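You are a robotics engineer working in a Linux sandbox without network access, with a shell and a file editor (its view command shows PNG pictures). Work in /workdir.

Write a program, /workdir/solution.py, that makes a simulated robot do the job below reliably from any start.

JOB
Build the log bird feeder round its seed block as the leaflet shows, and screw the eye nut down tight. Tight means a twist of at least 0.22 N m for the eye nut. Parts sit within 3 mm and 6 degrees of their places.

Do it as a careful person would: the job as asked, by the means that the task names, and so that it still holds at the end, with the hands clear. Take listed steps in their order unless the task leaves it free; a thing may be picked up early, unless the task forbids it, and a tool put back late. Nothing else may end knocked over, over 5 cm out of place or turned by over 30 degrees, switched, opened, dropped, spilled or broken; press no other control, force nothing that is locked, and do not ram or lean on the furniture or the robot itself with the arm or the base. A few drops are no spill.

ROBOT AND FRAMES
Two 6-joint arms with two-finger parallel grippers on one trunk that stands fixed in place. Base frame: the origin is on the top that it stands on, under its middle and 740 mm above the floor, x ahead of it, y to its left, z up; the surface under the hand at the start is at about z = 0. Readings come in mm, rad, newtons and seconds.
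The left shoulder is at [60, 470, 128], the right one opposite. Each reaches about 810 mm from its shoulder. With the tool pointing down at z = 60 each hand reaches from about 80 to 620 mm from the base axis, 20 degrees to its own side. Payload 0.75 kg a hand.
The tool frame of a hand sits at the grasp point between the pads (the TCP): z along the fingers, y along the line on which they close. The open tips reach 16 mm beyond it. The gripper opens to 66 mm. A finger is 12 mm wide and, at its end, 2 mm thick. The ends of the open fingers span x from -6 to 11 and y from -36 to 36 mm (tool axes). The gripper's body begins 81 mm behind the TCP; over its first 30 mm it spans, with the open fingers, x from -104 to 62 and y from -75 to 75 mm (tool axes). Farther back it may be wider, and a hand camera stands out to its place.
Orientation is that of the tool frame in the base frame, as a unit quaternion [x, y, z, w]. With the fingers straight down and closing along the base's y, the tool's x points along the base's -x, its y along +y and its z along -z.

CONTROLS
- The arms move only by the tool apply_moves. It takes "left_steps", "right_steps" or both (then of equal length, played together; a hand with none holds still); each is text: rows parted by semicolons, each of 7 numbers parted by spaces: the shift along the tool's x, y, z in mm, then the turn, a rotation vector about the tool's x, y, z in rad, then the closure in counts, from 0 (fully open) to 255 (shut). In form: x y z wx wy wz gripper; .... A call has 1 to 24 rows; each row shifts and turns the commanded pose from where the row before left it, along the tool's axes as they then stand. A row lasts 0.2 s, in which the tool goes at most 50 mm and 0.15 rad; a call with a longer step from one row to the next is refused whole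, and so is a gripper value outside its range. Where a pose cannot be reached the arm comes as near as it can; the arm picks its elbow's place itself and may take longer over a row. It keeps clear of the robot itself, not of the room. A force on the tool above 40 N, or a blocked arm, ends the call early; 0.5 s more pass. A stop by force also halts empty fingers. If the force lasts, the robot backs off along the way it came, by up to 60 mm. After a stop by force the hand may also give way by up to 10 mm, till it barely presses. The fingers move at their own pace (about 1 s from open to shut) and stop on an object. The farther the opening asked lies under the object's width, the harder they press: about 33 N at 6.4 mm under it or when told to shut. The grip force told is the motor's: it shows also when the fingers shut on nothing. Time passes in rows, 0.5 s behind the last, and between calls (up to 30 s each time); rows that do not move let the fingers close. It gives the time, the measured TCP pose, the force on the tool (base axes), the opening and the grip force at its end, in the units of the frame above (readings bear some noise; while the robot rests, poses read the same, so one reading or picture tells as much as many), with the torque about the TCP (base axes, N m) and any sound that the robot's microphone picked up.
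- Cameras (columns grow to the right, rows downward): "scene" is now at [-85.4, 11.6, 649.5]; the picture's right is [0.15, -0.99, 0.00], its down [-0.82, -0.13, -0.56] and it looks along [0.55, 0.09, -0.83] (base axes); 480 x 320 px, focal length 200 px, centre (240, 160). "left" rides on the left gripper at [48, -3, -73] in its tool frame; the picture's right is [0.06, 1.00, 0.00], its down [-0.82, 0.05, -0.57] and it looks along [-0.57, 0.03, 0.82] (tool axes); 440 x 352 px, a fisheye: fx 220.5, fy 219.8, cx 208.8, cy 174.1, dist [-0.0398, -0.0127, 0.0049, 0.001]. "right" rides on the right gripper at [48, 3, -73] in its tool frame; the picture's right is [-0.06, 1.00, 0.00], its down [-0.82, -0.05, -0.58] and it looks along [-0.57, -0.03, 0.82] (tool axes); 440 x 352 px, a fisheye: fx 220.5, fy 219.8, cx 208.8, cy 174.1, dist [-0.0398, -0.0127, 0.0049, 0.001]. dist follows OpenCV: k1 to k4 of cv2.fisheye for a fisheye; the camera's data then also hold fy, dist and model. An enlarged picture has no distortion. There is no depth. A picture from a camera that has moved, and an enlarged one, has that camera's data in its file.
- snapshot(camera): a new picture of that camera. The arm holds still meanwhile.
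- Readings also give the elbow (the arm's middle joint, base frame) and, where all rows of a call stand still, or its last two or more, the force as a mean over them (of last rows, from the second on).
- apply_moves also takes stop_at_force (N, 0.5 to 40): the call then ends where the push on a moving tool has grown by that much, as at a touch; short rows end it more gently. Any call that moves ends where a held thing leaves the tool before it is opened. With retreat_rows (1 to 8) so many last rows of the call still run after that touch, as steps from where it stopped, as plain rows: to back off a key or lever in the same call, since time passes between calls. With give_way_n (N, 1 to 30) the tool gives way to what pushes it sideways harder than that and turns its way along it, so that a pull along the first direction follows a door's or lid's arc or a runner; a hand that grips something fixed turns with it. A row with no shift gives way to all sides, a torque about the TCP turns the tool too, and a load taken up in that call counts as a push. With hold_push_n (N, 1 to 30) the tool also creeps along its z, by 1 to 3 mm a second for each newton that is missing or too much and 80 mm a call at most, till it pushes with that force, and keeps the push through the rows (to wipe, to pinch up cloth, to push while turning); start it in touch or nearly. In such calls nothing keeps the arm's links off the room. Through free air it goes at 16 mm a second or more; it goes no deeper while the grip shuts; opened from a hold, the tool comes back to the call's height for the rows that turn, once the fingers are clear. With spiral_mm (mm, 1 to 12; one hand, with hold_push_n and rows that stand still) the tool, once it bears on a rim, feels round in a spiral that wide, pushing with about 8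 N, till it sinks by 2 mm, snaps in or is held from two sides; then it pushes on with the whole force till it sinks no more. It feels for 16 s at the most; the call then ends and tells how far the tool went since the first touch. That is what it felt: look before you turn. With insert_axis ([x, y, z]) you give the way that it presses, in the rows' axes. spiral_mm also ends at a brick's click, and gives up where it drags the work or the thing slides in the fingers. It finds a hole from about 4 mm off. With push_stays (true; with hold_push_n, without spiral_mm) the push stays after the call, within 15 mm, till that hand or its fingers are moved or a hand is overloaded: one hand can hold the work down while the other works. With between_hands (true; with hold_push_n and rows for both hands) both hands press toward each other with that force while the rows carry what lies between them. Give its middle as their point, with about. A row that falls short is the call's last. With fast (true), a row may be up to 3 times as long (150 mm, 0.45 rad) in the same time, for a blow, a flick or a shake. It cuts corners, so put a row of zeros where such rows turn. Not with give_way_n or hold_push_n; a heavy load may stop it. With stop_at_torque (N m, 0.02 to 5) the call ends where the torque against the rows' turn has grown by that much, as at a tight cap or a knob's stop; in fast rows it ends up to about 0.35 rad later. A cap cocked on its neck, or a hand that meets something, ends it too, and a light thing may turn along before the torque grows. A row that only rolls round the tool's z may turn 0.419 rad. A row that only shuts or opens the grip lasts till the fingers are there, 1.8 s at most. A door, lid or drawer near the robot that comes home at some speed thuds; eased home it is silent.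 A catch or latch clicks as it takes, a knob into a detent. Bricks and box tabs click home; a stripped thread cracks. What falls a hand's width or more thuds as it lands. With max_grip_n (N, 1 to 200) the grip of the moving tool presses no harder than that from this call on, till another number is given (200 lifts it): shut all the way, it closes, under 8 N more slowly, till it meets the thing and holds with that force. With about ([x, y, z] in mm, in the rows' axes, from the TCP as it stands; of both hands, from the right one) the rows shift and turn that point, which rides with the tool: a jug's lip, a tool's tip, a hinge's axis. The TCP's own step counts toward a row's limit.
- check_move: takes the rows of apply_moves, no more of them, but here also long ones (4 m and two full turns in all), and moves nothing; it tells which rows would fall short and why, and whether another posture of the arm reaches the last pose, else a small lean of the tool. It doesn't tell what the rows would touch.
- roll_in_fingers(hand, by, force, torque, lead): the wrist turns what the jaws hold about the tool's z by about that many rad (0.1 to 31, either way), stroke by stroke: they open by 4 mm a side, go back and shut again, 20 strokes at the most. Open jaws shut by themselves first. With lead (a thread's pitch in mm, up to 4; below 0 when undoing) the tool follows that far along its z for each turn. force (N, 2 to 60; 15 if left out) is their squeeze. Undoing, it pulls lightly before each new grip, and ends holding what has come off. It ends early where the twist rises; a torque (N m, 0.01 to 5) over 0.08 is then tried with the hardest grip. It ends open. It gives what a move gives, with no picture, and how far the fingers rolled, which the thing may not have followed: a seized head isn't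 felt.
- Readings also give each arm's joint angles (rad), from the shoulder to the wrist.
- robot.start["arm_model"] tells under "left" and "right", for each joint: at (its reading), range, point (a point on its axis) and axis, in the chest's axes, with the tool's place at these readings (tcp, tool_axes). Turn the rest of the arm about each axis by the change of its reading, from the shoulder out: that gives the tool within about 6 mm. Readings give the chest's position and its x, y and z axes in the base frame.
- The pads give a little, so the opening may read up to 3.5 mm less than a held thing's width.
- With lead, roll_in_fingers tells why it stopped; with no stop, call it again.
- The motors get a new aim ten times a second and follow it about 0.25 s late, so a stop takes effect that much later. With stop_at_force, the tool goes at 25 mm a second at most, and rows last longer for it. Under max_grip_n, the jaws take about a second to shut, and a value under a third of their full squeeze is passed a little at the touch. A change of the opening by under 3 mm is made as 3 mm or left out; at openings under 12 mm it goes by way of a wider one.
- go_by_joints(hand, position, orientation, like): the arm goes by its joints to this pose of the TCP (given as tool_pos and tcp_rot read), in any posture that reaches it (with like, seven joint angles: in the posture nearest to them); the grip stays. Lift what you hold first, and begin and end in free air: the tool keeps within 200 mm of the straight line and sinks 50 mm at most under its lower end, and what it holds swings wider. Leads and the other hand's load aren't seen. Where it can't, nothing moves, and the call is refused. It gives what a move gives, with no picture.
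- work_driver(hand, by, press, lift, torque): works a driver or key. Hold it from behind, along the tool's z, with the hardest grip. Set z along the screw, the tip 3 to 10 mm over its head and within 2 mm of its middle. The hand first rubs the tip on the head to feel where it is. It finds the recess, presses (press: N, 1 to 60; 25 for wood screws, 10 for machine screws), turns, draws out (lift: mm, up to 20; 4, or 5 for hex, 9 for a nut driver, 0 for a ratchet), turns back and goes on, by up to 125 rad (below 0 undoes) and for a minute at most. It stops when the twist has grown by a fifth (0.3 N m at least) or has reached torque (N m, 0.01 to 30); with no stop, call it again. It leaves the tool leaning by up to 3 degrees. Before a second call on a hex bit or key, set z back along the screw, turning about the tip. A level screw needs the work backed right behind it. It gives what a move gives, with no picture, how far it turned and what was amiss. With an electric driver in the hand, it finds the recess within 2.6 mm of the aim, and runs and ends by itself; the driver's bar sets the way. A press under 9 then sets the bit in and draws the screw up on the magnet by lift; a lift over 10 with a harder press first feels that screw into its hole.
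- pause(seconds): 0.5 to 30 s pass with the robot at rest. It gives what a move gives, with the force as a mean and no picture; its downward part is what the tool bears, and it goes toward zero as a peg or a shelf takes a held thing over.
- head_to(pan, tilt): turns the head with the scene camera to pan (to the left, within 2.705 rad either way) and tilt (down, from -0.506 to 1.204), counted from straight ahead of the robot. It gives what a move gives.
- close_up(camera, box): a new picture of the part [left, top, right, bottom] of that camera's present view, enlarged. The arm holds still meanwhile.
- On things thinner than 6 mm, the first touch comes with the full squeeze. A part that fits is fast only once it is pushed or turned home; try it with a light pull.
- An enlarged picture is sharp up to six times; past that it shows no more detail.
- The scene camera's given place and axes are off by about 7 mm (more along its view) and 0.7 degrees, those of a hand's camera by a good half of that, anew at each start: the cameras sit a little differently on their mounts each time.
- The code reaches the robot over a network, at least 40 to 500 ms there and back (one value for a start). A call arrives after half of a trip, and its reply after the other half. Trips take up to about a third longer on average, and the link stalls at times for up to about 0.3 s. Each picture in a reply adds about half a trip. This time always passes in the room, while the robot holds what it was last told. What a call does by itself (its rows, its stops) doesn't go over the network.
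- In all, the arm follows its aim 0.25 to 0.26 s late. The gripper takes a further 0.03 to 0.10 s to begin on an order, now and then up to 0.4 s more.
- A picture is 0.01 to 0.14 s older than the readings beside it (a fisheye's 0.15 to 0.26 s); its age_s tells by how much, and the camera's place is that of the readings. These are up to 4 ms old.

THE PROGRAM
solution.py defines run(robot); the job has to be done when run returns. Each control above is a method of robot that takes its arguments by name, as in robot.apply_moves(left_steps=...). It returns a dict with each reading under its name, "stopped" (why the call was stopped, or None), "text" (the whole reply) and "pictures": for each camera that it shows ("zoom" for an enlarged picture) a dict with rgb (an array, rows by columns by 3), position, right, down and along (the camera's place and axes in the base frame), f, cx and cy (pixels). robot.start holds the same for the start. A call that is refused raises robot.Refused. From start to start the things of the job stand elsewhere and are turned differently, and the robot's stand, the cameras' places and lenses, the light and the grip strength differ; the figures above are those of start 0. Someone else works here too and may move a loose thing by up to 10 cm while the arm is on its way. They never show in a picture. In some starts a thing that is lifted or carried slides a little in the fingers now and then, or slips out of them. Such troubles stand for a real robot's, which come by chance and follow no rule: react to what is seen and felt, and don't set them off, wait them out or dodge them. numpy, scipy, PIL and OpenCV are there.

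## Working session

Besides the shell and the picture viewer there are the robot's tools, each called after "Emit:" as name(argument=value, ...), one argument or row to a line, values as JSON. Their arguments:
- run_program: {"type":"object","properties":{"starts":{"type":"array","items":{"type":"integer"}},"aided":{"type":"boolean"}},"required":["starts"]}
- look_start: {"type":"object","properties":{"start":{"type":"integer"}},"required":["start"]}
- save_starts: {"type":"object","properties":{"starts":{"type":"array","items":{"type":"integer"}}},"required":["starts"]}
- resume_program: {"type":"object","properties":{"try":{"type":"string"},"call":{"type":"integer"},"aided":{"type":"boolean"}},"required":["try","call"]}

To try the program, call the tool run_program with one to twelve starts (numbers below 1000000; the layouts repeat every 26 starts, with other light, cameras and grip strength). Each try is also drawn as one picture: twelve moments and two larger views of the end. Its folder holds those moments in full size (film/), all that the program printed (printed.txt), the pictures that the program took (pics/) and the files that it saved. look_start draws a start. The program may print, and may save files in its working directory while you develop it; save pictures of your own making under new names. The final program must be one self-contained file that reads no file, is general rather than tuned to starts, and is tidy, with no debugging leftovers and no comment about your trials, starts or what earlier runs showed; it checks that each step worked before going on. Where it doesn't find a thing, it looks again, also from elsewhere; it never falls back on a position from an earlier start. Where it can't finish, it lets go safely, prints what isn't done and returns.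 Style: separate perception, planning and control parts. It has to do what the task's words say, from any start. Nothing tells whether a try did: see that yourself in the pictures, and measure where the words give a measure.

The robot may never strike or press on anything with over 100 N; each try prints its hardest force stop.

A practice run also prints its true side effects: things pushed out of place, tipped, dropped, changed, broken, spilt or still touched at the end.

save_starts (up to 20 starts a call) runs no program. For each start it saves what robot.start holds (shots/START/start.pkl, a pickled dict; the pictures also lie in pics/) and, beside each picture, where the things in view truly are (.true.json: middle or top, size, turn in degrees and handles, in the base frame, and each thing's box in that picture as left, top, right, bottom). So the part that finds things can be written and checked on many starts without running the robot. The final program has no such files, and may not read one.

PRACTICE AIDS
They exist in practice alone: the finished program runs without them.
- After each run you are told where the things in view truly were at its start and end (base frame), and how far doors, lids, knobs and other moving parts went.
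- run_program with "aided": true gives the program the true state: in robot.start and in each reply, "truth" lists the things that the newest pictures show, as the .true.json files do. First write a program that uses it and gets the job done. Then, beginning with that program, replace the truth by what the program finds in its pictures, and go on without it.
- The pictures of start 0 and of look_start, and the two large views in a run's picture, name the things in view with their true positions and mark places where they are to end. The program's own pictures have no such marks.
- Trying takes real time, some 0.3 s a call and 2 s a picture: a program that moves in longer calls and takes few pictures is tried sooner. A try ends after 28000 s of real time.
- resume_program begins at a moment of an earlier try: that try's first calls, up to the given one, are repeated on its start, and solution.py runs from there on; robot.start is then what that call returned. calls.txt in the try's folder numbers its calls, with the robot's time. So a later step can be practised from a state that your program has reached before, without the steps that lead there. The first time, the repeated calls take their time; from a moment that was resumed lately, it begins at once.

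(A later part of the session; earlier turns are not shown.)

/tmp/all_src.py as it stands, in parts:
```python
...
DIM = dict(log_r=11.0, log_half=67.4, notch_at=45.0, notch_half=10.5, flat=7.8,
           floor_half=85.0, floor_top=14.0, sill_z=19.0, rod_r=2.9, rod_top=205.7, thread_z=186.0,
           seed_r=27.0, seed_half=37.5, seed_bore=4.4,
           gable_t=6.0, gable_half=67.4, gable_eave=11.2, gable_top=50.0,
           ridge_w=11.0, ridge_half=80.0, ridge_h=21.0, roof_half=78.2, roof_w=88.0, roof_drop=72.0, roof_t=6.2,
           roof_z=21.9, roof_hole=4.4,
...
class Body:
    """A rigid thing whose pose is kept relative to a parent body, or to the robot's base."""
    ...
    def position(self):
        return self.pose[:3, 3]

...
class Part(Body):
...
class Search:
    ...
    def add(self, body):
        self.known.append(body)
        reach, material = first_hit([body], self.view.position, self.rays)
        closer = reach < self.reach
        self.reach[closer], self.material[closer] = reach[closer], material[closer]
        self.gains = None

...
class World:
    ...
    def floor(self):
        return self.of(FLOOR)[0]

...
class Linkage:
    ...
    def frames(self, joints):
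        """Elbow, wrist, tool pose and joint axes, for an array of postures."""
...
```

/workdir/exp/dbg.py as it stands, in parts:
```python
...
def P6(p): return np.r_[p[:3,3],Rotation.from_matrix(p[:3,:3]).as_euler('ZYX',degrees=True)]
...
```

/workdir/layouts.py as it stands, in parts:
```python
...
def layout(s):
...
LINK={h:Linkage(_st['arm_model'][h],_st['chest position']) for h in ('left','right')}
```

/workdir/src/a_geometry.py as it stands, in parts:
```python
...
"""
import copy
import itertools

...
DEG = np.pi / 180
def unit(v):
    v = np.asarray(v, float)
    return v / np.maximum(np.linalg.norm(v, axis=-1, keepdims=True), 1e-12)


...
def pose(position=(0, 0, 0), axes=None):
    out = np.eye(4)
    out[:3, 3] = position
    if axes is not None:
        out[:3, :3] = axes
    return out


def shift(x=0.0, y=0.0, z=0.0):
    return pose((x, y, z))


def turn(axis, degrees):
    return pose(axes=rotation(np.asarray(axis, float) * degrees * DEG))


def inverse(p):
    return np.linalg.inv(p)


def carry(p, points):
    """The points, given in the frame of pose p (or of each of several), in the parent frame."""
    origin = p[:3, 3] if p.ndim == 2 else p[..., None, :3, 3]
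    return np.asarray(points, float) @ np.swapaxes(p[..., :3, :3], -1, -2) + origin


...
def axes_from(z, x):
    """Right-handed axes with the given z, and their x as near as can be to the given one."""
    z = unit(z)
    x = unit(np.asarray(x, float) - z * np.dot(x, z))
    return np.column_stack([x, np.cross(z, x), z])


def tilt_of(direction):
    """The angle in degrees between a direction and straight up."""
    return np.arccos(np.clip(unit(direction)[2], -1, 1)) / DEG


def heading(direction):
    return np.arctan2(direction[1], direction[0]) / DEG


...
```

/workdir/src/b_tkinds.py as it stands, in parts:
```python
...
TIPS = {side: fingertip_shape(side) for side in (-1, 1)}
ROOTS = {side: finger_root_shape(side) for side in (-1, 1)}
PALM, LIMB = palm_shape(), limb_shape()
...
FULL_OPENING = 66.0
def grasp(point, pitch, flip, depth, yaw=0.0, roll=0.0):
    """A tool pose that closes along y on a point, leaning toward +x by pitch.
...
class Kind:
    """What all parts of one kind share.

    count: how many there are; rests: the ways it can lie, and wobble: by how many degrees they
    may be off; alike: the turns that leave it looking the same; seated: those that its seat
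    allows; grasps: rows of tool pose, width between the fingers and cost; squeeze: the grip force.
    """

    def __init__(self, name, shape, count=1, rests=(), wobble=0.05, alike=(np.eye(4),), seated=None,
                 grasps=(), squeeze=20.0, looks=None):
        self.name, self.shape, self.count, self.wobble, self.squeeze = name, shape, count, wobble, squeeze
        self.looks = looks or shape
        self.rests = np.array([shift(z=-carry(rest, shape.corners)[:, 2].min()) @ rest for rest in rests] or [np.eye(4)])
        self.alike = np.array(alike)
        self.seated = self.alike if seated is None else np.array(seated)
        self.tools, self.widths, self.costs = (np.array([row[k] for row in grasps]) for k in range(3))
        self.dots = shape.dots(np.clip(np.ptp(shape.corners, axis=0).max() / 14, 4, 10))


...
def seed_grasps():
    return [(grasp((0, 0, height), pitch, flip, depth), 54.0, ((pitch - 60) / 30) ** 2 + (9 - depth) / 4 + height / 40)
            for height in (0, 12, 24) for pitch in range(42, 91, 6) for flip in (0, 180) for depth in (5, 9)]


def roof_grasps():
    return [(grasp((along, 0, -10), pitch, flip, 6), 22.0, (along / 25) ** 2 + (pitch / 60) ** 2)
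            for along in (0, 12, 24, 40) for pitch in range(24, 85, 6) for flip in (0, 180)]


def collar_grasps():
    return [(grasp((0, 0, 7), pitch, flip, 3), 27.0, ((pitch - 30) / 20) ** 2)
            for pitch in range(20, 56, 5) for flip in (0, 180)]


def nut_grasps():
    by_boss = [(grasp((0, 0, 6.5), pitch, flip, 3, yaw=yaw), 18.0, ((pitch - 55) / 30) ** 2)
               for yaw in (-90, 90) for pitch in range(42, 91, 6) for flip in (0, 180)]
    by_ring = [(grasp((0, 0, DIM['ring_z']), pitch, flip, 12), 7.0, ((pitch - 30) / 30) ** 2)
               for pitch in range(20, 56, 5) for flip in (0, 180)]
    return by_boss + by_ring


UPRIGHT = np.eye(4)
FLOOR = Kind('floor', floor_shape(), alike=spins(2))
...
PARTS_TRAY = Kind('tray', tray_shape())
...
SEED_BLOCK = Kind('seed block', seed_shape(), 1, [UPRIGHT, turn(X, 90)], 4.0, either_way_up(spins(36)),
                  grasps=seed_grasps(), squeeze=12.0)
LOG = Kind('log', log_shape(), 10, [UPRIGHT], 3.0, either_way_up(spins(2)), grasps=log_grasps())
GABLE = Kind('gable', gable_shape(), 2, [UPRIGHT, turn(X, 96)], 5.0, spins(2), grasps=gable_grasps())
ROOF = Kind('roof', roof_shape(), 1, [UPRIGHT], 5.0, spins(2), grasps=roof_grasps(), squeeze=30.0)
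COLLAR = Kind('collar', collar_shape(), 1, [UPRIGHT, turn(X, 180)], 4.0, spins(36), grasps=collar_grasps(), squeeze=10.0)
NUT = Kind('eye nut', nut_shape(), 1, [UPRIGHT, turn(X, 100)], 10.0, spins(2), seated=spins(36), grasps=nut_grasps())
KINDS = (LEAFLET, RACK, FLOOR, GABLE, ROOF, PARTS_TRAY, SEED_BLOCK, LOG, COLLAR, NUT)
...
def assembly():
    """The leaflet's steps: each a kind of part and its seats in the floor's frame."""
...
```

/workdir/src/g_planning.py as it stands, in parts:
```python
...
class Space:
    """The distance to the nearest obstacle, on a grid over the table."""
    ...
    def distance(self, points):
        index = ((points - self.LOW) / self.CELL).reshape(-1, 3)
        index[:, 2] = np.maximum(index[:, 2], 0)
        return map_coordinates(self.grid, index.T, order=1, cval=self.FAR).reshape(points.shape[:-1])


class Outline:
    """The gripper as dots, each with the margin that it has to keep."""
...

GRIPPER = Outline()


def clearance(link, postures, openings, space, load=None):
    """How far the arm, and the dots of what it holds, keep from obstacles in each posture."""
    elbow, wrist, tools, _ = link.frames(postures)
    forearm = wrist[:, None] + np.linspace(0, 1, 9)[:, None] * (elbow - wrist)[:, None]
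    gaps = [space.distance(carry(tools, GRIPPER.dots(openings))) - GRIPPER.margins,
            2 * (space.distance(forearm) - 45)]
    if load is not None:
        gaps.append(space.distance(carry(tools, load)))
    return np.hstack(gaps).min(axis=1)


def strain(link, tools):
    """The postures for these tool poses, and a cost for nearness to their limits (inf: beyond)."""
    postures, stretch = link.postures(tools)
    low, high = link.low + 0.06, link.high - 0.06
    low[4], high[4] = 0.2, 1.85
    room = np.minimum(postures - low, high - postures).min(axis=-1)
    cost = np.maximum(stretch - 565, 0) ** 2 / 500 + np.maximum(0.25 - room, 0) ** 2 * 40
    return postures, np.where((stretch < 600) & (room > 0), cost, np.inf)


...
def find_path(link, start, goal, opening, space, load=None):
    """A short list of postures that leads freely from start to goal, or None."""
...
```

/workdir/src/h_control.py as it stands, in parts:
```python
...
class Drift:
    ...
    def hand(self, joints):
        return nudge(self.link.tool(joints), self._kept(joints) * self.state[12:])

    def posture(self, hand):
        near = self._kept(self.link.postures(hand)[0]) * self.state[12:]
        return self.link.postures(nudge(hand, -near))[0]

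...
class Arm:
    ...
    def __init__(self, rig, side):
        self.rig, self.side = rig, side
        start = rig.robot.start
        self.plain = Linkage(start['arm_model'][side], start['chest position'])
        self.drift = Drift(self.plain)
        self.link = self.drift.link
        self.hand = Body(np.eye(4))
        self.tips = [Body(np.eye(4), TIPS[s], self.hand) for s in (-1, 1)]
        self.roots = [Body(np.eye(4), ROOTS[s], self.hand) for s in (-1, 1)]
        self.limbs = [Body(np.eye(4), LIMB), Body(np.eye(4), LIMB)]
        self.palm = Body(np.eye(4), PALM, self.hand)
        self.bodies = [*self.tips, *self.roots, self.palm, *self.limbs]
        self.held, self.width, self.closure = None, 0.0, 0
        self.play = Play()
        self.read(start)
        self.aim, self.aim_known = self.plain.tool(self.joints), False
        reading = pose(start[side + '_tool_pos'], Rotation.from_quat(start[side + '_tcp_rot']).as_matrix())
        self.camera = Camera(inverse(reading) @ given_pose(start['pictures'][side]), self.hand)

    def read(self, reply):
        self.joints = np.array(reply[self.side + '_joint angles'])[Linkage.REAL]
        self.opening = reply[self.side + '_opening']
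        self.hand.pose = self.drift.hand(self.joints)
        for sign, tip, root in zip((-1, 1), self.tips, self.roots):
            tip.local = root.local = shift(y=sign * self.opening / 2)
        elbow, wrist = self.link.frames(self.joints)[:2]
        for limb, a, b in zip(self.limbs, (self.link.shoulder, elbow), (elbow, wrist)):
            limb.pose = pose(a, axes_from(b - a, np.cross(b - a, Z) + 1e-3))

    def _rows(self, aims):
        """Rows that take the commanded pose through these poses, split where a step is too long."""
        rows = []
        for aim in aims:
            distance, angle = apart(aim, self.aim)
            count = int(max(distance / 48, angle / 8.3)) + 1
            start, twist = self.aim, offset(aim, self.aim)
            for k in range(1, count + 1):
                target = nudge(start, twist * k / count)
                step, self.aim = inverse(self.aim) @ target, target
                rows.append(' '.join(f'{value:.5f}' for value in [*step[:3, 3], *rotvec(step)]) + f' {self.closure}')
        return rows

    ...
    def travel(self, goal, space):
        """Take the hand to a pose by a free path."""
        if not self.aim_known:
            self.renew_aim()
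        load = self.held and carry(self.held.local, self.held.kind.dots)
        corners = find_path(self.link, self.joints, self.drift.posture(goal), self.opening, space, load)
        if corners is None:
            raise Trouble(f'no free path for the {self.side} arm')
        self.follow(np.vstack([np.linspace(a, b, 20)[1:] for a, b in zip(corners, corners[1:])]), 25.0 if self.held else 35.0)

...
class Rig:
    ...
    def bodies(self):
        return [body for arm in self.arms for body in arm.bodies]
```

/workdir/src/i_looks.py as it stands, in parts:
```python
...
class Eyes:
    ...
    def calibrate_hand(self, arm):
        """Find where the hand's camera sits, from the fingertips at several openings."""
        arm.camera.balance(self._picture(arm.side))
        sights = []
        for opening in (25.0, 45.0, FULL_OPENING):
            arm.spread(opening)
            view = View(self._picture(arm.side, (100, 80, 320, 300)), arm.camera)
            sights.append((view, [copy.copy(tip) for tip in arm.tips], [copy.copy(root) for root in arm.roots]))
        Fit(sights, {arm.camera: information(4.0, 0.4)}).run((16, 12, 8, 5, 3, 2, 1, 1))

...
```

```bash
cd /workdir && python3 - <<'E'
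p='/workdir/src/g_planning.py';s=open(p).read()
a=s.index('def strain(')
s=s[:a]+'''def limits(link):
    """The range of each joint that moves keep to; the wrist stays bent, clear of its dead point."""
    low, high = link.low + 0.06, link.high - 0.06
    low[4], high[4] = 0.2, 1.85
    return low, high


def strain(link, tools):
    """The postures for these tool poses, and a cost for nearness to their limits (inf: beyond)."""
    postures, stretch = link.postures(tools)
    low, high = limits(link)
    room = np.minimum(postures - low, high - postures).min(axis=-1)
    cost = np.maximum(stretch - 565, 0) ** 2 / 500 + np.maximum(0.25 - room, 0) ** 2 * 40
    return postures, np.where((stretch < 600) & (room > 0), cost, np.inf)


def crowding(gap):
    """A cost for passing so near to something."""
    return np.where(gap > 1, np.maximum(7 - np.minimum(gap, 7), 0) ** 2 / 8, np.inf)


def blindness(tools):
    """A cost for a hand camera that looks past the table."""
    return np.maximum(np.arccos(np.clip(-tools[..., 2, :3] @ CAMERA_AXIS, -1, 1)) / DEG - 50, 0) ** 2 / 900


def stance_costs(link, stations, openings, space):
    """The cost of having the tool at all of several stations (stations x choices x 4 x 4)."""
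    postures, cost = strain(link, stations)
    cost = cost.max(axis=0)
    cost[np.abs(np.diff(postures, axis=0)).max(axis=(0, 2), initial=0) > 1.2] = np.inf
    openings = np.broadcast_to(openings, cost.shape)
    gap = np.full(len(cost), np.inf)
    for at_station in postures:
        live = np.flatnonzero(np.isfinite(cost) & (gap > 1))
        for chunk in np.array_split(live, len(live) // 500 + 1):
            gap[chunk] = np.minimum(gap[chunk], clearance(link, at_station[chunk], openings[chunk], space))
    return cost + crowding(gap)


class Path:
    """Finds postures between which straight moves of the joints keep a safe distance from things."""

    WEIGHTS = np.array([3, 3, 2, 0.7, 1, 0.3])
    SAFE = 14.0

    def __init__(self, link, start, goal, opening, space, load=None):
        self.link, self.ends, self.setting = link, np.array([start, goal]), (opening, space, load)
        self.end_gaps, self.end_places = clearance(link, self.ends, *self.setting), link.tool(self.ends)[:, :3, 3]
        low, high = limits(link)
        self.low, self.high = np.minimum(low, self.ends.min(axis=0)), np.maximum(high, self.ends.max(axis=0))

    def advance(self, a, b):
        """The last safe posture on the way from a to b. Near its ends the path may be as close as they are."""
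        postures = np.linspace(a, b, int(np.abs((b - a) * self.WEIGHTS).max() / 0.05) + 2)
        away = np.linalg.norm(self.link.tool(postures)[:, None, :3, 3] - self.end_places, axis=2)
        safe = clearance(self.link, postures, *self.setting) >= np.minimum((self.end_gaps - 1 + 0.15 * away).min(axis=1), self.SAFE)
        safe &= np.all((postures >= self.low - 1e-6) & (postures <= self.high + 1e-6), axis=1)
        safe &= self.link.postures(self.link.tool(postures))[1] < 603
        return b if safe.all() else postures[max(np.argmin(safe) - 2, 0)]

    def free(self, *corners):
        return all(self.advance(a, b) is b for a, b in zip(corners, corners[1:]))

    def find(self):
        start, goal = self.ends
        raised = [[self.link.postures(shift(z=height) @ self.link.tool(end))[0] for height in (0, 30, 70, 130)]
                  for end in self.ends]
        ways = [[start, a, b, goal] for a, b in itertools.product(*raised)]
        for way in sorted(ways, key=lambda way: np.linalg.norm(np.diff(way, axis=0) * self.WEIGHTS, axis=1).sum()):
            if self.free(*way):
                return way
        way = self._explore()
        return way and self._shorten(way)

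    def _explore(self):
        """Grow a tree of ways from each end toward random postures, till the two meet."""
        random = np.random.default_rng(0)
        trees = [[[end]] for end in self.ends]
        span = np.array([0.25, 0.5, 0.5, 0.7, 0.6, 0.7])

        def grow(tree, target):
            way = min(tree, key=lambda way: np.linalg.norm((way[-1] - target) * self.WEIGHTS))
            tree.append([*way, self.advance(way[-1], target)])
            return tree[-1]

        for k in range(500):
            middle = self.ends[0] + random.uniform(-0.1, 1.1) * (self.ends[1] - self.ends[0])
            one = grow(trees[k % 2], np.clip(middle + span * random.normal(size=6) * 0.6, self.low, self.high))
            other = grow(trees[1 - k % 2], one[-1])
            if other[-1] is one[-1]:
                return (one + other[::-1])[::1 - 2 * (k % 2)]
        return None

    def _shorten(self, way):
        for backward in (False, True):
            way = [a + share * (b - a) for a, b in zip(way, way[1:]) for share in (0, 0.33, 0.67)] + [way[-1]]
            way, kept = way[::-1], [0]
            while kept[-1] < len(way) - 1:
                farther = (k for k in range(len(way) - 1, kept[-1] + 1, -1) if self.free(way[kept[-1]], way[k]))
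                kept.append(next(farther, kept[-1] + 1))
            way = [way[k] for k in kept]
        return way


# ======================================================================================
# Planning: how each part gets to its seat
# ======================================================================================

BACK_OFF = 40.0
STROKE_OPENING = 50.0
Grip = collections.namedtuple('Grip', 'cost arm part tool width')


def entry_height(kind, seat):
    """How high over its seat a part with a hole is when that meets the tip of the rod."""
    return DIM['rod_top'] - seat[2, 3] - kind.mouth


def best_turns(link, places, motions, tools, openings, space):
    """For each grasp, the least cost of moving a part so in one of these places, and that place."""
    at = (places[:, None] @ tools).reshape(-1, 4, 4)
    stations = [motion @ at for motion in motions]
    stations = np.array([*stations, stations[-1] @ shift(z=-BACK_OFF)])
    cost = stance_costs(link, stations, np.tile(np.minimum(openings, FULL_OPENING), len(places)), space) + blindness(at)
    cost = cost.reshape(len(places), -1)
    return cost.min(axis=0), places[cost.argmin(axis=0)]


def among_best(costs, count):
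    """Indices of so many of the finite costs: the least ones, with some variety."""
    order = np.argsort(costs + np.random.default_rng(0).uniform(0, 3, len(costs)))[:count]
    return order[np.isfinite(costs[order])]


class Planner:
    """Chooses the part, the arms and the grips for one seat. A grip's tool pose is in the part's frame."""

    HAND_OVER = 4.0

    def __init__(self, arms, obstacles, kind, seat):
        self.arms, self.obstacles, self.space, self.kind, self.seat = arms, obstacles, Space(obstacles), kind, seat
        self.seatings = {arm: self.seating(arm, kind.tools, kind.widths) for arm in arms}
        self.hardness = min((cost + kind.costs).min() for cost, _ in self.seatings.values())

    def seating(self, arm, tools, widths):
        """For each grasp, the cost of seating the part with it, and the part's pose there."""
        kind, seat = self.kind, self.seat
        rise = 25.0 if kind.mouth is None else entry_height(kind, seat) + 15
        motions = [shift(z=height) for height in np.linspace(rise, 0, int(rise / 45) + 2)]
        if kind is NUT:
            motions += [seat @ turn(Z, -angle) @ inverse(seat) for angle in (25, 50, 75)]
        return best_turns(arm.link, seat @ kind.seated, motions, tools, np.add(widths, 7), self.space)

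    def _takings(self, arm, part, grasps):
        kind = self.kind
        cost, places = best_turns(arm.link, part.pose @ kind.alike, [shift(z=25), np.eye(4)],
                                  kind.tools[grasps], kind.widths[grasps] + 12, self.space)
        return cost + kind.costs[grasps], inverse(part.pose) @ places

    def taking(self, parts):
        """The grip on one of these parts that leads to the seat most easily, or None."""
        kind, options = self.kind, []
        for arm in self.arms:
            later = self.seatings[arm][0]
            grasps = among_best(later + kind.costs, 250)
            for part in parts if len(grasps) else ():
                cost, turns = self._takings(arm, part, grasps)
                k = np.argmin(cost + later[grasps])
                options.append(Grip(cost[k] + later[grasps[k]], arm, part, turns[k] @ kind.tools[grasps[k]], kind.widths[grasps[k]]))
        for arm in self.arms:
            if min((grip.cost for grip in options), default=np.inf) > self.HAND_OVER + self.hardness + 1.5:
                options += self._taking_to_hand_over(arm, parts)
        return min((grip for grip in options if np.isfinite(grip.cost)), key=lambda grip: grip.cost, default=None)

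    def _taking_to_hand_over(self, giver, parts):
        kind = self.kind
        grasps = among_best(kind.costs, 300)
        part, cost, turns = min(((part, *self._takings(giver, part, grasps)) for part in parts), key=lambda row: row[1].min())
        few = among_best(cost, 100)
        meeting = self.meeting(giver, kind.tools[grasps[few]], kind.widths[grasps[few]], cost[few]) if len(few) else None
        if meeting is None:
            return []
        k = few[meeting[0]]
        return [Grip(meeting[2].cost, giver, part, turns[k] @ kind.tools[grasps[k]], kind.widths[grasps[k]])]

    def meeting(self, giver, tools, widths, costs):
        """How one of the giver's grips is best handed on: its index, the part's pose and the taker's grip."""
        kind, taker = self.kind, self.arms[giver is self.arms[0]]
        later = np.tile(self.seatings[taker][0] + kind.costs, len(kind.alike))
        few = among_best(later, 320)
        if not len(few):
            return None
        others, other_widths = (kind.alike[:, None] @ kind.tools).reshape(-1, 4, 4)[few], kind.widths[few % len(kind.tools)]
        places = self._meeting_places()
        mine, theirs = self._holding_costs(giver, places, tools), self._holding_costs(taker, places, others)
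        total = np.array([(column[:, None] + theirs).min(axis=0) for column in mine.T])
        total += costs[:, None] + later[few] + self._hand_gaps(tools, widths.max() + 8, others, other_widths + 10)
        for i, j in zip(*np.unravel_index(np.argsort(total, axis=None)[:600:12], total.shape)):
            for place in places[np.argsort(mine[:, i] + theirs[:, j])[:8]] if np.isfinite(total[i, j]) else ():
                if self._can_meet(giver, place @ tools[i], widths[i] + 8, taker, place @ others[j], other_widths[j] + 10):
                    return i, place, Grip(total[i, j] + self.HAND_OVER, taker, None, others[j], other_widths[j])
        return None

    def _meeting_places(self):
        """Random poses for the part in free air between the arms."""
        random = np.random.default_rng(0)
        places = np.tile(np.eye(4), (6000, 1, 1))
        places[:, :3, :3] = Rotation.random(len(places), random_state=0).as_matrix()
        places[:, :3, 3] = random.uniform((330, -170, 130), (500, 170, 380), (len(places), 3))
        return places[self.space.distance(carry(places, self.kind.dots[::3])).min(axis=1) > 45][:2000]

    def _holding_costs(self, arm, places, tools):
        """The cost of each grasp (columns) in each place (rows); low places are better than high ones."""
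        at = places[:, None] @ tools
        palm = self.space.distance(carry(at, [(0, 0, -150)]))[..., 0]
        return strain(arm.link, at)[1] + np.where(palm > 50, places[:, None, 2, 3] / 500, np.inf) + blindness(at) / 5

    @staticmethod
    def _hand_gaps(tools, opening, others, other_openings):
        """For each pair of grasps, a cost for the nearness of the two grippers."""
        bench = shift(440, 0, 330)
        space = Space(gripper_bodies(Body(bench), opening))
        dots = carry(others, GRIPPER.dots(other_openings)[:, ::3])
        return np.array([crowding((space.distance(carry(bench @ inverse(tool), dots)) - GRIPPER.margins[::3]).min(axis=1) / 1.5 - 2)
                         for tool in tools])

    def _can_meet(self, *hands):
        """Whether each of two hands can come to its pose, and leave it, while the other is at its own."""
        for (arm, tool, opening), (other, *there) in itertools.permutations((hands[:3], hands[3:])):
            space = Space(self.obstacles + other.bodies_at(*there))
            stations = np.array([[tool @ shift(z=-back)] for back in (0, 20, BACK_OFF)])
            if stance_costs(arm.link, stations, opening, space)[0] > 8:
                return False
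        return True


def plan_strokes(arms, rod, space):
    """The arm, the grasp and the first angle of the quarter turns that screw the nut down the rod."""
    tools = np.array([grasp((0, 0, DIM['ring_z']), pitch, flip, 10) for pitch in range(30, 61, 5) for flip in (0, 180)])
    angles = np.arange(0, 360, 4)
    at = (np.array([turn(Z, angle) for angle in angles])[:, None] @ tools).reshape(-1, 4, 4)
    stations = np.array([rod @ shift(z=DIM['rod_top'] - depth) @ turn(Z, -angle) @ at
                         for depth, angle in ((0, -4), (13, 0), (13, 15), (13, 30), (13, 45), (13, 60), (13, 75), (13, 90), (0, 92))])
    lean = np.array([tilt_of(-tool[:3, 2]) for tool in at])
    costs = [stance_costs(arm.link, stations, STROKE_OPENING, space) + ((lean - 35) / 20) ** 2 for arm in arms]
    which, k = np.unravel_index(np.argmin(costs), np.shape(costs))
    return (arms[which], tools[k % len(tools)], angles[k // len(tools)]) if np.isfinite(costs[which][k]) else None


'''
s=s.replace('''GRIPPER = Outline()
''','''GRIPPER = Outline()
CAMERA_AXIS = unit((-0.57, 0.0, 0.82))


def gripper_bodies(hand, opening):
    """The fingertips, the fingers' roots and the palm of a hand."""
    fingers = [Body(shift(y=side * opening / 2), shapes[side], hand) for shapes in (TIPS, ROOTS) for side in (-1, 1)]
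    return [*fingers, Body(np.eye(4), PALM, hand)]


def limb_bodies(link, posture):
    joints = (link.shoulder, *link.frames(posture)[:2])
    return [Body(pose(a, axes_from(b - a, np.cross(b - a, Z) + 1e-3)), LIMB) for a, b in zip(joints, joints[1:])]
''')
open(p,'w').write(s)

p='/workdir/src/a_geometry.py';s=open(p).read()
s=s.replace('import copy\n','import collections\nimport copy\n');open(p,'w').write(s)

p='/workdir/src/h_control.py';s=open(p).read()
a=s.index('        self.tips = [Body');b=s.index('        self.held, self.width')
s=s[:a]+s[b:]
a=s.index('        for sign, tip, root in zip');b=s.index('    def _rows(')
s=s[:a]+'''        self.bodies = gripper_bodies(self.hand, self.opening) + limb_bodies(self.link, self.joints)
        self.tips, self.roots, self.palm = self.bodies[:2], self.bodies[2:4], self.bodies[4]

    def bodies_at(self, hand, opening):
        return gripper_bodies(Body(hand), opening) + limb_bodies(self.link, self.drift.posture(hand))

'''+s[b:]
s=s.replace("corners = find_path(self.link, self.joints, self.drift.posture(goal), self.opening, space, load)","corners = Path(self.link, self.joints, self.drift.posture(goal), self.opening, space, load).find()")
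open(p,'w').write(s)

p='/workdir/src/b_tkinds.py';s=open(p).read()
s=s.replace('''grasps=(), squeeze=20.0, looks=None):''','''grasps=(), squeeze=20.0, mouth=None, looks=None):''')
s=s.replace('''        self.looks = looks or shape
''','''        self.mouth, self.looks = mouth, looks or shape
''')
s=s.replace('''squeeze: the grip force.
''','''squeeze: the grip force;
    mouth: the height at which the rod enters it; looks: the shape that it is recognised by.
''')
s=s.replace("grasps=seed_grasps(), squeeze=12.0)","grasps=seed_grasps(), squeeze=12.0, mouth=-DIM['seed_half'])")
s=s.replace("grasps=roof_grasps(), squeeze=30.0)","grasps=roof_grasps(), squeeze=30.0, mouth=-DIM['ridge_h'])")
s=s.replace("grasps=collar_grasps(), squeeze=10.0)","grasps=collar_grasps(), squeeze=10.0,\n              mouth=0.0)")
s=s.replace("grasps=nut_grasps())","grasps=nut_grasps(),\n           mouth=0.0)")
a=s.index('    by_boss = ');b=s.index('UPRIGHT = ')
s=s[:a]+'''    by_boss = [(grasp((0, 0, 4.5), pitch, flip, depth, yaw=yaw), 18.0, 0.5 + (6 - depth) / 3)
               for yaw in (-90, 90) for pitch in range(70, 131, 6) for flip in (0, 180) for depth in (3, 6)]
    by_ring = [(grasp((0, 0, DIM['ring_z']), pitch, flip, depth), 7.0, ((pitch - 35) / 30) ** 2 + (10 - depth) / 8)
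               for pitch in range(20, 66, 5) for flip in (0, 180) for depth in (0, 10)]
    return by_boss + by_ring


'''+s[b:]
open(p,'w').write(s)

p='/workdir/src/i_looks.py';s=open(p).read()
s=s.replace("sights.append((view, [copy.copy(tip) for tip in arm.tips], [copy.copy(root) for root in arm.roots]))","sights.append((view, arm.tips, arm.roots))")
open(p,'w').write(s)
E
cat > t21.py <<'E'
"""offline: plan the whole build for layouts"""
from layouts import *
class FakeArm:
    def __init__(s,side): s.side=side;s.link=LINK[side]
    def bodies_at(s,hand,opening): return gripper_bodies(Body(hand),opening)+limb_bodies(s.link,s.link.postures(hand)[0])
arms=[FakeArm('left'),FakeArm('right')]
def d(t): return 'h%4.0f p%3.0f c%d'%(heading(t[:3,2]),tilt_of(-t[:3,2]),t[2,0]>0)
for s in map(int,sys.argv[1:]):
    B=layout(s);floor=[b for b in B if b.kind is FLOOR][0];done=[]
    tray=[b for b in B if b.kind is PARTS_TRAY][0]
    if not [b for b in B if b.kind is NUT]: B.append(Part(NUT,tray.pose@shift(88,60,10.7)@turn(Z,s*67)@NUT.rests[1]))
    print('layout',s,P6(floor.pose)[[0,1,3]])
    for kind,seats in assembly():
        t0=time.time()
        seats=list(seats)
        while seats:
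            P=[Planner(arms,B,kind,floor.pose@seat) for seat in seats];k=int(np.argmax([p.hardness for p in P]));P=P[k];seat=seats.pop(k)
            parts=[b for b in B if b.kind is kind and b not in done]
            if not parts: print('   none',kind.name);continue
            g=P.taking(parts)
            if g is None: print('   FAIL',kind.name,P.hardness);g=Grip(0,None,parts[0],0,0)
            else:
                c,place=P.seating(g.arm,g.tool[None],[g.width]);txt=''
                if c[0]>P.HAND_OVER+P.hardness:
                    P2=Planner(arms,[b for b in B if b is not g.part],kind,floor.pose@seat)
                    m=P2.meeting(g.arm,g.tool[None],np.array([g.width]),np.zeros(1))
                    if m and m[2].cost<c[0]:
                        c,place=P.seating(m[2].arm,m[2].tool[None],[m[2].width])
                        txt=f'HAND-OVER {m[1][:3,3].round()} {d(m[1]@g.tool)} | {d(m[1]@m[2].tool)} -> {d(place[0]@m[2].tool)}'
                print(f'   {kind.name[:6]:6} cost {g.cost:4.1f} seat {c[0]:4.1f} {g.arm.side[0]} {g.part.position.round()} {d(g.part.pose@g.tool)} ->',txt or d(place[0]@g.tool),'%.0fs'%(time.time()-t0),flush=True)
            g.part.pose=floor.pose@seat;done.append(g.part);t0=time.time()
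    r=plan_strokes(arms,floor.pose,Space([b for b in B if b.kind is not NUT]))
    print('   strokes',r and (r[0].side,d(floor.pose@turn(Z,r[2])@r[1])))
E
timeout 500 python3 t21.py 1 & timeout 500 python3 t21.py 19 > /tmp/o19.txt; wait; cat /tmp/o19.txt
```

```text
layout 1 [447.  13.  99.]
   seed b cost  0.7 seat  0.2 l [591. 172.  49.] h -79 p 48 c1 -> h -31 p 48 c1 1s
   log    cost  7.7 seat  0.3 r [ 510. -336.   26.] h  90 p  0 c0 -> HAND-OVER [ 376. -157.  202.] h  70 p 63 c1 | h -90 p 89 c1 -> h -53 p 33 c0 4s
   log    cost  2.8 seat  0.4 r [ 554. -336.   26.] h -74 p 33 c1 -> h  25 p 33 c1 1s
   log    cost  3.2 seat  1.0 r [ 598. -336.   26.] h  90 p 39 c1 -> h  99 p 39 c1 1s
   log    cost  2.7 seat  0.3 r [ 422. -336.   26.] h  74 p 33 c1 -> h  83 p 33 c1 1s
   log    cost  7.0 seat  2.5 r [ 510. -184.   26.] h 110 p 27 c1 -> h  29 p 27 c1 1s
   log    cost  2.7 seat  0.3 r [ 466. -336.   26.] h -74 p 33 c1 -> h  25 p 33 c1 0s
   log    cost  3.7 seat  0.8 r [ 422. -184.   26.] h  78 p 40 c1 -> h  87 p 40 c1 1s
   log    cost  2.2 seat  0.2 r [ 554. -184.   26.] h  57 p 18 c1 -> h  66 p 18 c1 1s
   log    cost  2.6 seat  0.4 r [ 466. -184.   26.] h 110 p 27 c1 -> h  29 p 27 c1 1s
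   log    cost  1.4 seat  0.0 r [ 598. -184.   26.] h  90 p 32 c1 -> h   9 p 32 c1 0s
   gable  cost  0.7 seat  0.1 l [458. 150.  26.] h   1 p 36 c1 -> h -81 p 36 c1 0s
   gable  cost  0.7 seat  0.1 l [458. 194.  26.] h   1 p 36 c1 -> h -81 p 36 c1 0s
   roof   cost  1.3 seat  0.0 l [455. 366.  83.] h -86 p 60 c1 -> h   9 p 60 c1 0s
   collar cost  3.7 seat  1.1 l [590. 262.  12.] h -89 p 35 c1 -> h -11 p 35 c1 0s
   eye nu cost  9.2 seat  1.3 l [588. 344.  21.] h -22 p 30 c0 -> HAND-OVER [432. 112. 215.] h -52 p 77 c0 | h  86 p 54 c1 -> h  89 p 45 c0 1s
   strokes ('left', 'h  -5 p 45 c0')
layout 19 [464. -44.  99.]
   seed b cost  0.4 seat  0.0 l [600. 126.  49.] h -60 p 54 c1 -> h -31 p 54 c1 1s
   log    cost  2.8 seat  0.4 r [ 422. -386.   26.] h -74 p 33 c1 -> h  25 p 33 c1 1s
   log    cost  4.4 seat  0.8 r [ 510. -386.   26.] h -90 p 32 c1 -> h   9 p 32 c1 0s
   log    cost  2.9 seat  0.7 r [ 466. -386.   26.] h  90 p 39 c1 -> h  99 p 39 c1 1s
   log    cost  2.7 seat  0.4 r [ 554. -386.   26.] h  74 p 33 c1 -> h  83 p 33 c1 1s
   log    cost  2.9 seat  0.7 r [ 598. -386.   26.] h  90 p 39 c1 -> h   9 p 39 c1 1s
   log    cost  3.6 seat  0.7 r [ 422. -234.   26.] h  90 p 39 c1 -> h   9 p 39 c1 0s
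   log    cost  2.7 seat  0.7 r [ 510. -234.   26.] h  90 p 32 c1 -> h  99 p 32 c1 1s
   log    cost  2.2 seat  0.2 r [ 554. -234.   26.] h  57 p 18 c1 -> h  66 p 18 c1 1s
   log    cost  1.2 seat  0.0 r [ 466. -234.   26.] h  90 p 25 c1 -> h   9 p 25 c1 1s
   log    cost  1.2 seat  0.0 r [ 598. -234.   26.] h  90 p 25 c1 -> h   9 p 25 c1 0s
   gable  cost  1.9 seat  0.7 l [467. 107.  26.] h  -0 p 42 c1 -> h -81 p 42 c1 0s
   gable  cost  0.7 seat  0.1 l [467. 151.  26.] h  -0 p 36 c1 -> h -81 p 36 c1 0s
   roof   cost  7.1 seat  0.0 l [423. 321.  78.] h-112 p 36 c1 -> HAND-OVER [344.  36. 298.] h -46 p 25 c1 | h  35 p 68 c1 -> h   9 p 30 c1 2s
   none collar
   eye nu cost  7.8 seat  0.7 l [599. 345.  22.] h  14 p 13 c0 -> HAND-OVER [358. 126. 174.] h -67 p 47 c1 | h  75 p 48 c0 -> h  79 p 40 c0 1s
   strokes ('right', 'h  91 p 40 c0')
```

```bash
cd /workdir && export OMP_NUM_THREADS=1 OPENBLAS_NUM_THREADS=1; (timeout 570 python3 t21.py $(seq 0 12) > /tmp/oa.txt 2>&1 & timeout 570 python3 t21.py $(seq 13 25) > /tmp/ob.txt 2>&1; wait); cat /tmp/oa.txt /tmp/ob.txt | awk '/layout/{printf "\n%s %s %s %s %s:",$2,$3,$4,$5,$6;next} /FAIL|none|Error|strokes/{printf " [%s]",$0;next} {c=$0; sub(/.*cost */,"",c); split(c,a," "); printf " %s%s%s",substr($1,1,1),a[1],(/HAND/?"H":"")}' | sed 's/   */ /g'
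```

```text
0 [445. 30. 94.] : s0.8 l7.7H l2.8 l3.0 l2.7 l2.7 l7.6H l3.4 l2.2 l5.7 l1.4 g0.7 g7.6H r0.8 c3.0 e9.6H [ strokes ('left', 'h -6 p 40 c0')]
1 [447. 13. 99.] : s0.7 l7.7H l2.8 l3.2 l2.7 l7.0 l2.7 l3.7 l2.2 l2.6 l1.4 g0.7 g0.7 r1.3 c3.7 e9.2H [ strokes ('left', 'h -5 p 45 c0')]
2 [447. 12. 88.] : s2.1 l7.9H l4.3 l2.9 l2.7 l3.7 l7.6H l2.5 l2.2 l1.2 l6.9H g0.9 g0.8 r1.1 c3.2 e8.9H [ strokes ('left', 'h -4 p 45 c0')]
3 [423. 61. 89.] : s2.1 l5.2 l6.0 l3.7 l2.8 l7.6H l3.5 l3.1 l2.2 l1.8 l6.3H g0.8 g0.8 r0.4 c2.3 e3.7 [ strokes ('left', 'h -11 p 35 c0')]
4 [461. 55. 75.] : s1.9 l4.5 l7.9H l2.7 l3.6 l3.5 l7.6H l3.0 l2.3 l6.3H l5.2 g2.3 g0.8 r0.7 c2.4 e12.4H [ strokes ('left', 'h -1 p 40 c0')]
5 [421. 46. -89.] : s1.2 l7.9H l4.3 l3.6 l2.8 l5.7 l3.5 l2.2 l2.4 l1.2 l6.3H g0.7 [ FAIL gable 0.5783213131503231] r0.5 [ none collar] e8.7H [ strokes ('left', 'h -9 p 35 c0')]
6 [453. 80. 83.] : s2.3 l4.5 l4.2 l4.2 l2.7 l4.0 l7.6H l2.6 l2.3 l5.5 l7.2H g0.7 g3.3 r0.5 c2.2 [ FAIL eye nut 0.2712875155271902] [ strokes ('left', 'h -5 p 35 c0')]
7 [423. -44. 90.] : s1.8 l5.1 l4.3 l2.8 l2.8 l3.8 l3.5 l2.3 l2.2 l1.2 l1.2 g0.8 g3.2 r7.3H c4.4 e7.5H [ strokes ('right', 'h 94 p 35 c0')]
8 [490. 38. 90.] : s0.2 l7.9H l2.8 l5.4 l2.7 l7.5H l2.5 l4.5 l2.3 l1.6 l7.2H g1.7 g0.7 r1.3 c3.3 e12.3H [ strokes ('left', 'h -2 p 50 c0')]
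9 [419. -54. 91.] : s1.8 l4.8 l4.3 l2.8 l2.8 l4.0 l3.5 l2.3 l2.2 l1.3 l1.2 g3.4 g1.2 r7.1H [ none collar] e7.5H [ strokes ('right', 'h 87 p 35 c0')]
10 [412. 78. 88.] : s2.0 l4.9 l6.1 l3.6 l2.8 l3.5 l7.6H l3.1 l2.3 l2.0 l6.7H g0.7 g1.8 r0.4 [ none collar] e14.2H [ strokes ('left', 'h -20 p 35 c0')]
11 [465. 16. 87.] : s0.2 l7.9H l2.8 l2.9 l2.7 l7.5H l2.7 l2.4 l2.2 l6.9H l4.1 g1.6 g0.8 r0.8 c3.3 e9.3H [ strokes ('left', 'h -5 p 50 c0')]
12 [469. 0. 91.] : s0.2 l7.8H l2.8 l2.9 l2.7 l2.7 l7.4 l3.2 l2.2 l2.8 l1.4 g1.9 g0.7 r1.5 c3.9 e9.6H [ strokes ('left', 'h -5 p 55 c0')]
13 [488. 57. 93.] : s1.0 l5.2 l2.8 l7.3 l2.7 l7.6H l3.5 l7.4 l2.3 l2.5 l7.2H g0.9 g0.7 r1.3 c3.0 [ FAIL eye nut 0.7602714514069067] [ strokes ('left', 'h 1 p 45 c0')]
14 [443. 60. 101.] : s1.2 l7.1 l2.8 l5.8 l2.7 l7.6H l3.5 l5.0 l2.3 l1.3 l7.3H g0.7 g0.7 r0.8 [ none collar] e4.5 [ strokes ('left', 'h -3 p 35 c0')]
15 [483. 3. 101.] : s0.2 l4.1 l2.8 l5.6 l2.8 l6.4 l2.7 l4.7 l2.3 l4.6 l1.2 g1.0 g0.7 r7.1H c5.1 e9.8H [ strokes ('left', 'h -3 p 55 c0')]
16 [411. 55. 87.] : s2.3 l8.6 l5.8 l3.3 l2.8 l7.6H l3.9 l2.4 l2.2 l1.8 l7.0H g0.9 g0.9 r0.3 c2.3 e3.7 [ strokes ('left', 'h -13 p 35 c0')]
17 [429. 61. 92.] : s1.8 l4.9 l4.6 l3.8 l2.8 l3.5 l7.6H l2.2 l3.6 l1.7 l6.3H g0.7 g0.9 r0.6 c2.4 e9.8H [ strokes ('left', 'h -8 p 35 c0')]
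18 [464. 95. 91.] : s1.3 l6.9 l4.5 l7.8 l2.5 l4.2 l7.6H l6.9 l2.4 l6.6H l7.2H g0.7 g0.8 r0.6 c2.2 [ FAIL eye nut 0.2720475434631021] [ strokes ('left', 'h -5 p 35 c0')]
19 [464. -44. 99.] : s0.4 l2.8 l4.4 l2.9 l2.7 l2.9 l3.6 l2.7 l2.2 l1.2 l1.2 g1.9 g0.7 r7.1H [ none collar] e7.8H [ strokes ('right', 'h 91 p 40 c0')]
20 [479. -2. 89.] : s0.2 l7.9H l2.8 l2.9 l2.7 l2.7 l7.5 l3.2 l2.2 l1.2 l6.2 g3.0 g0.7 r1.3 c4.1 e9.5H [ strokes ('right', 'h 93 p 55 c0')]
21 [441. 14. 2.] : s1.0 l4.0 l2.8 l7.7H l2.7 l2.5 l3.6 l2.2 l7.4H l2.2 l1.4 g0.7 g7.7H r0.7 [ none collar] e2.7 [ strokes ('left', 'h -6 p 45 c0')]
22 [431. 57. 8.] : s1.8 l2.8 l4.9 l7.8H l2.8 l5.1 l2.8 l2.2 l7.1H l1.2 l3.6 g0.8 g0.8 r0.5 c2.2 e6.5 [ strokes ('left', 'h -8 p 35 c0')]
23 [478. 61. 90.] : s1.1 l2.8 l7.9H l5.8 l2.7 l7.6H l3.6 l5.1 l2.3 l4.9 l7.4H g0.8 g0.7 r1.3 [ none collar] [ FAIL eye nut 0.7113766655874832] [ strokes ('left', 'h -2 p 40 c0')]
24 [ 417. 31. -177.]: s1.8 l3.5 l2.8 l7.8H l3.5 l3.5 l2.8 l2.3 l7.1H l1.7 l6.3 g0.8 g2.4 r0.6 c2.4 e7.8 [ strokes ('left', 'h -5 p 35 c0')]
25 [410. 53. 98.] : s2.1 l5.9 l4.3 l3.7 l2.8 l3.5 l7.6H l2.5 l2.2 l6.6H l2.2 g0.8 g1.5 r0.5 c2.5 e4.7 [ strokes ('left', 'h -14 p 35 c0')]
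```

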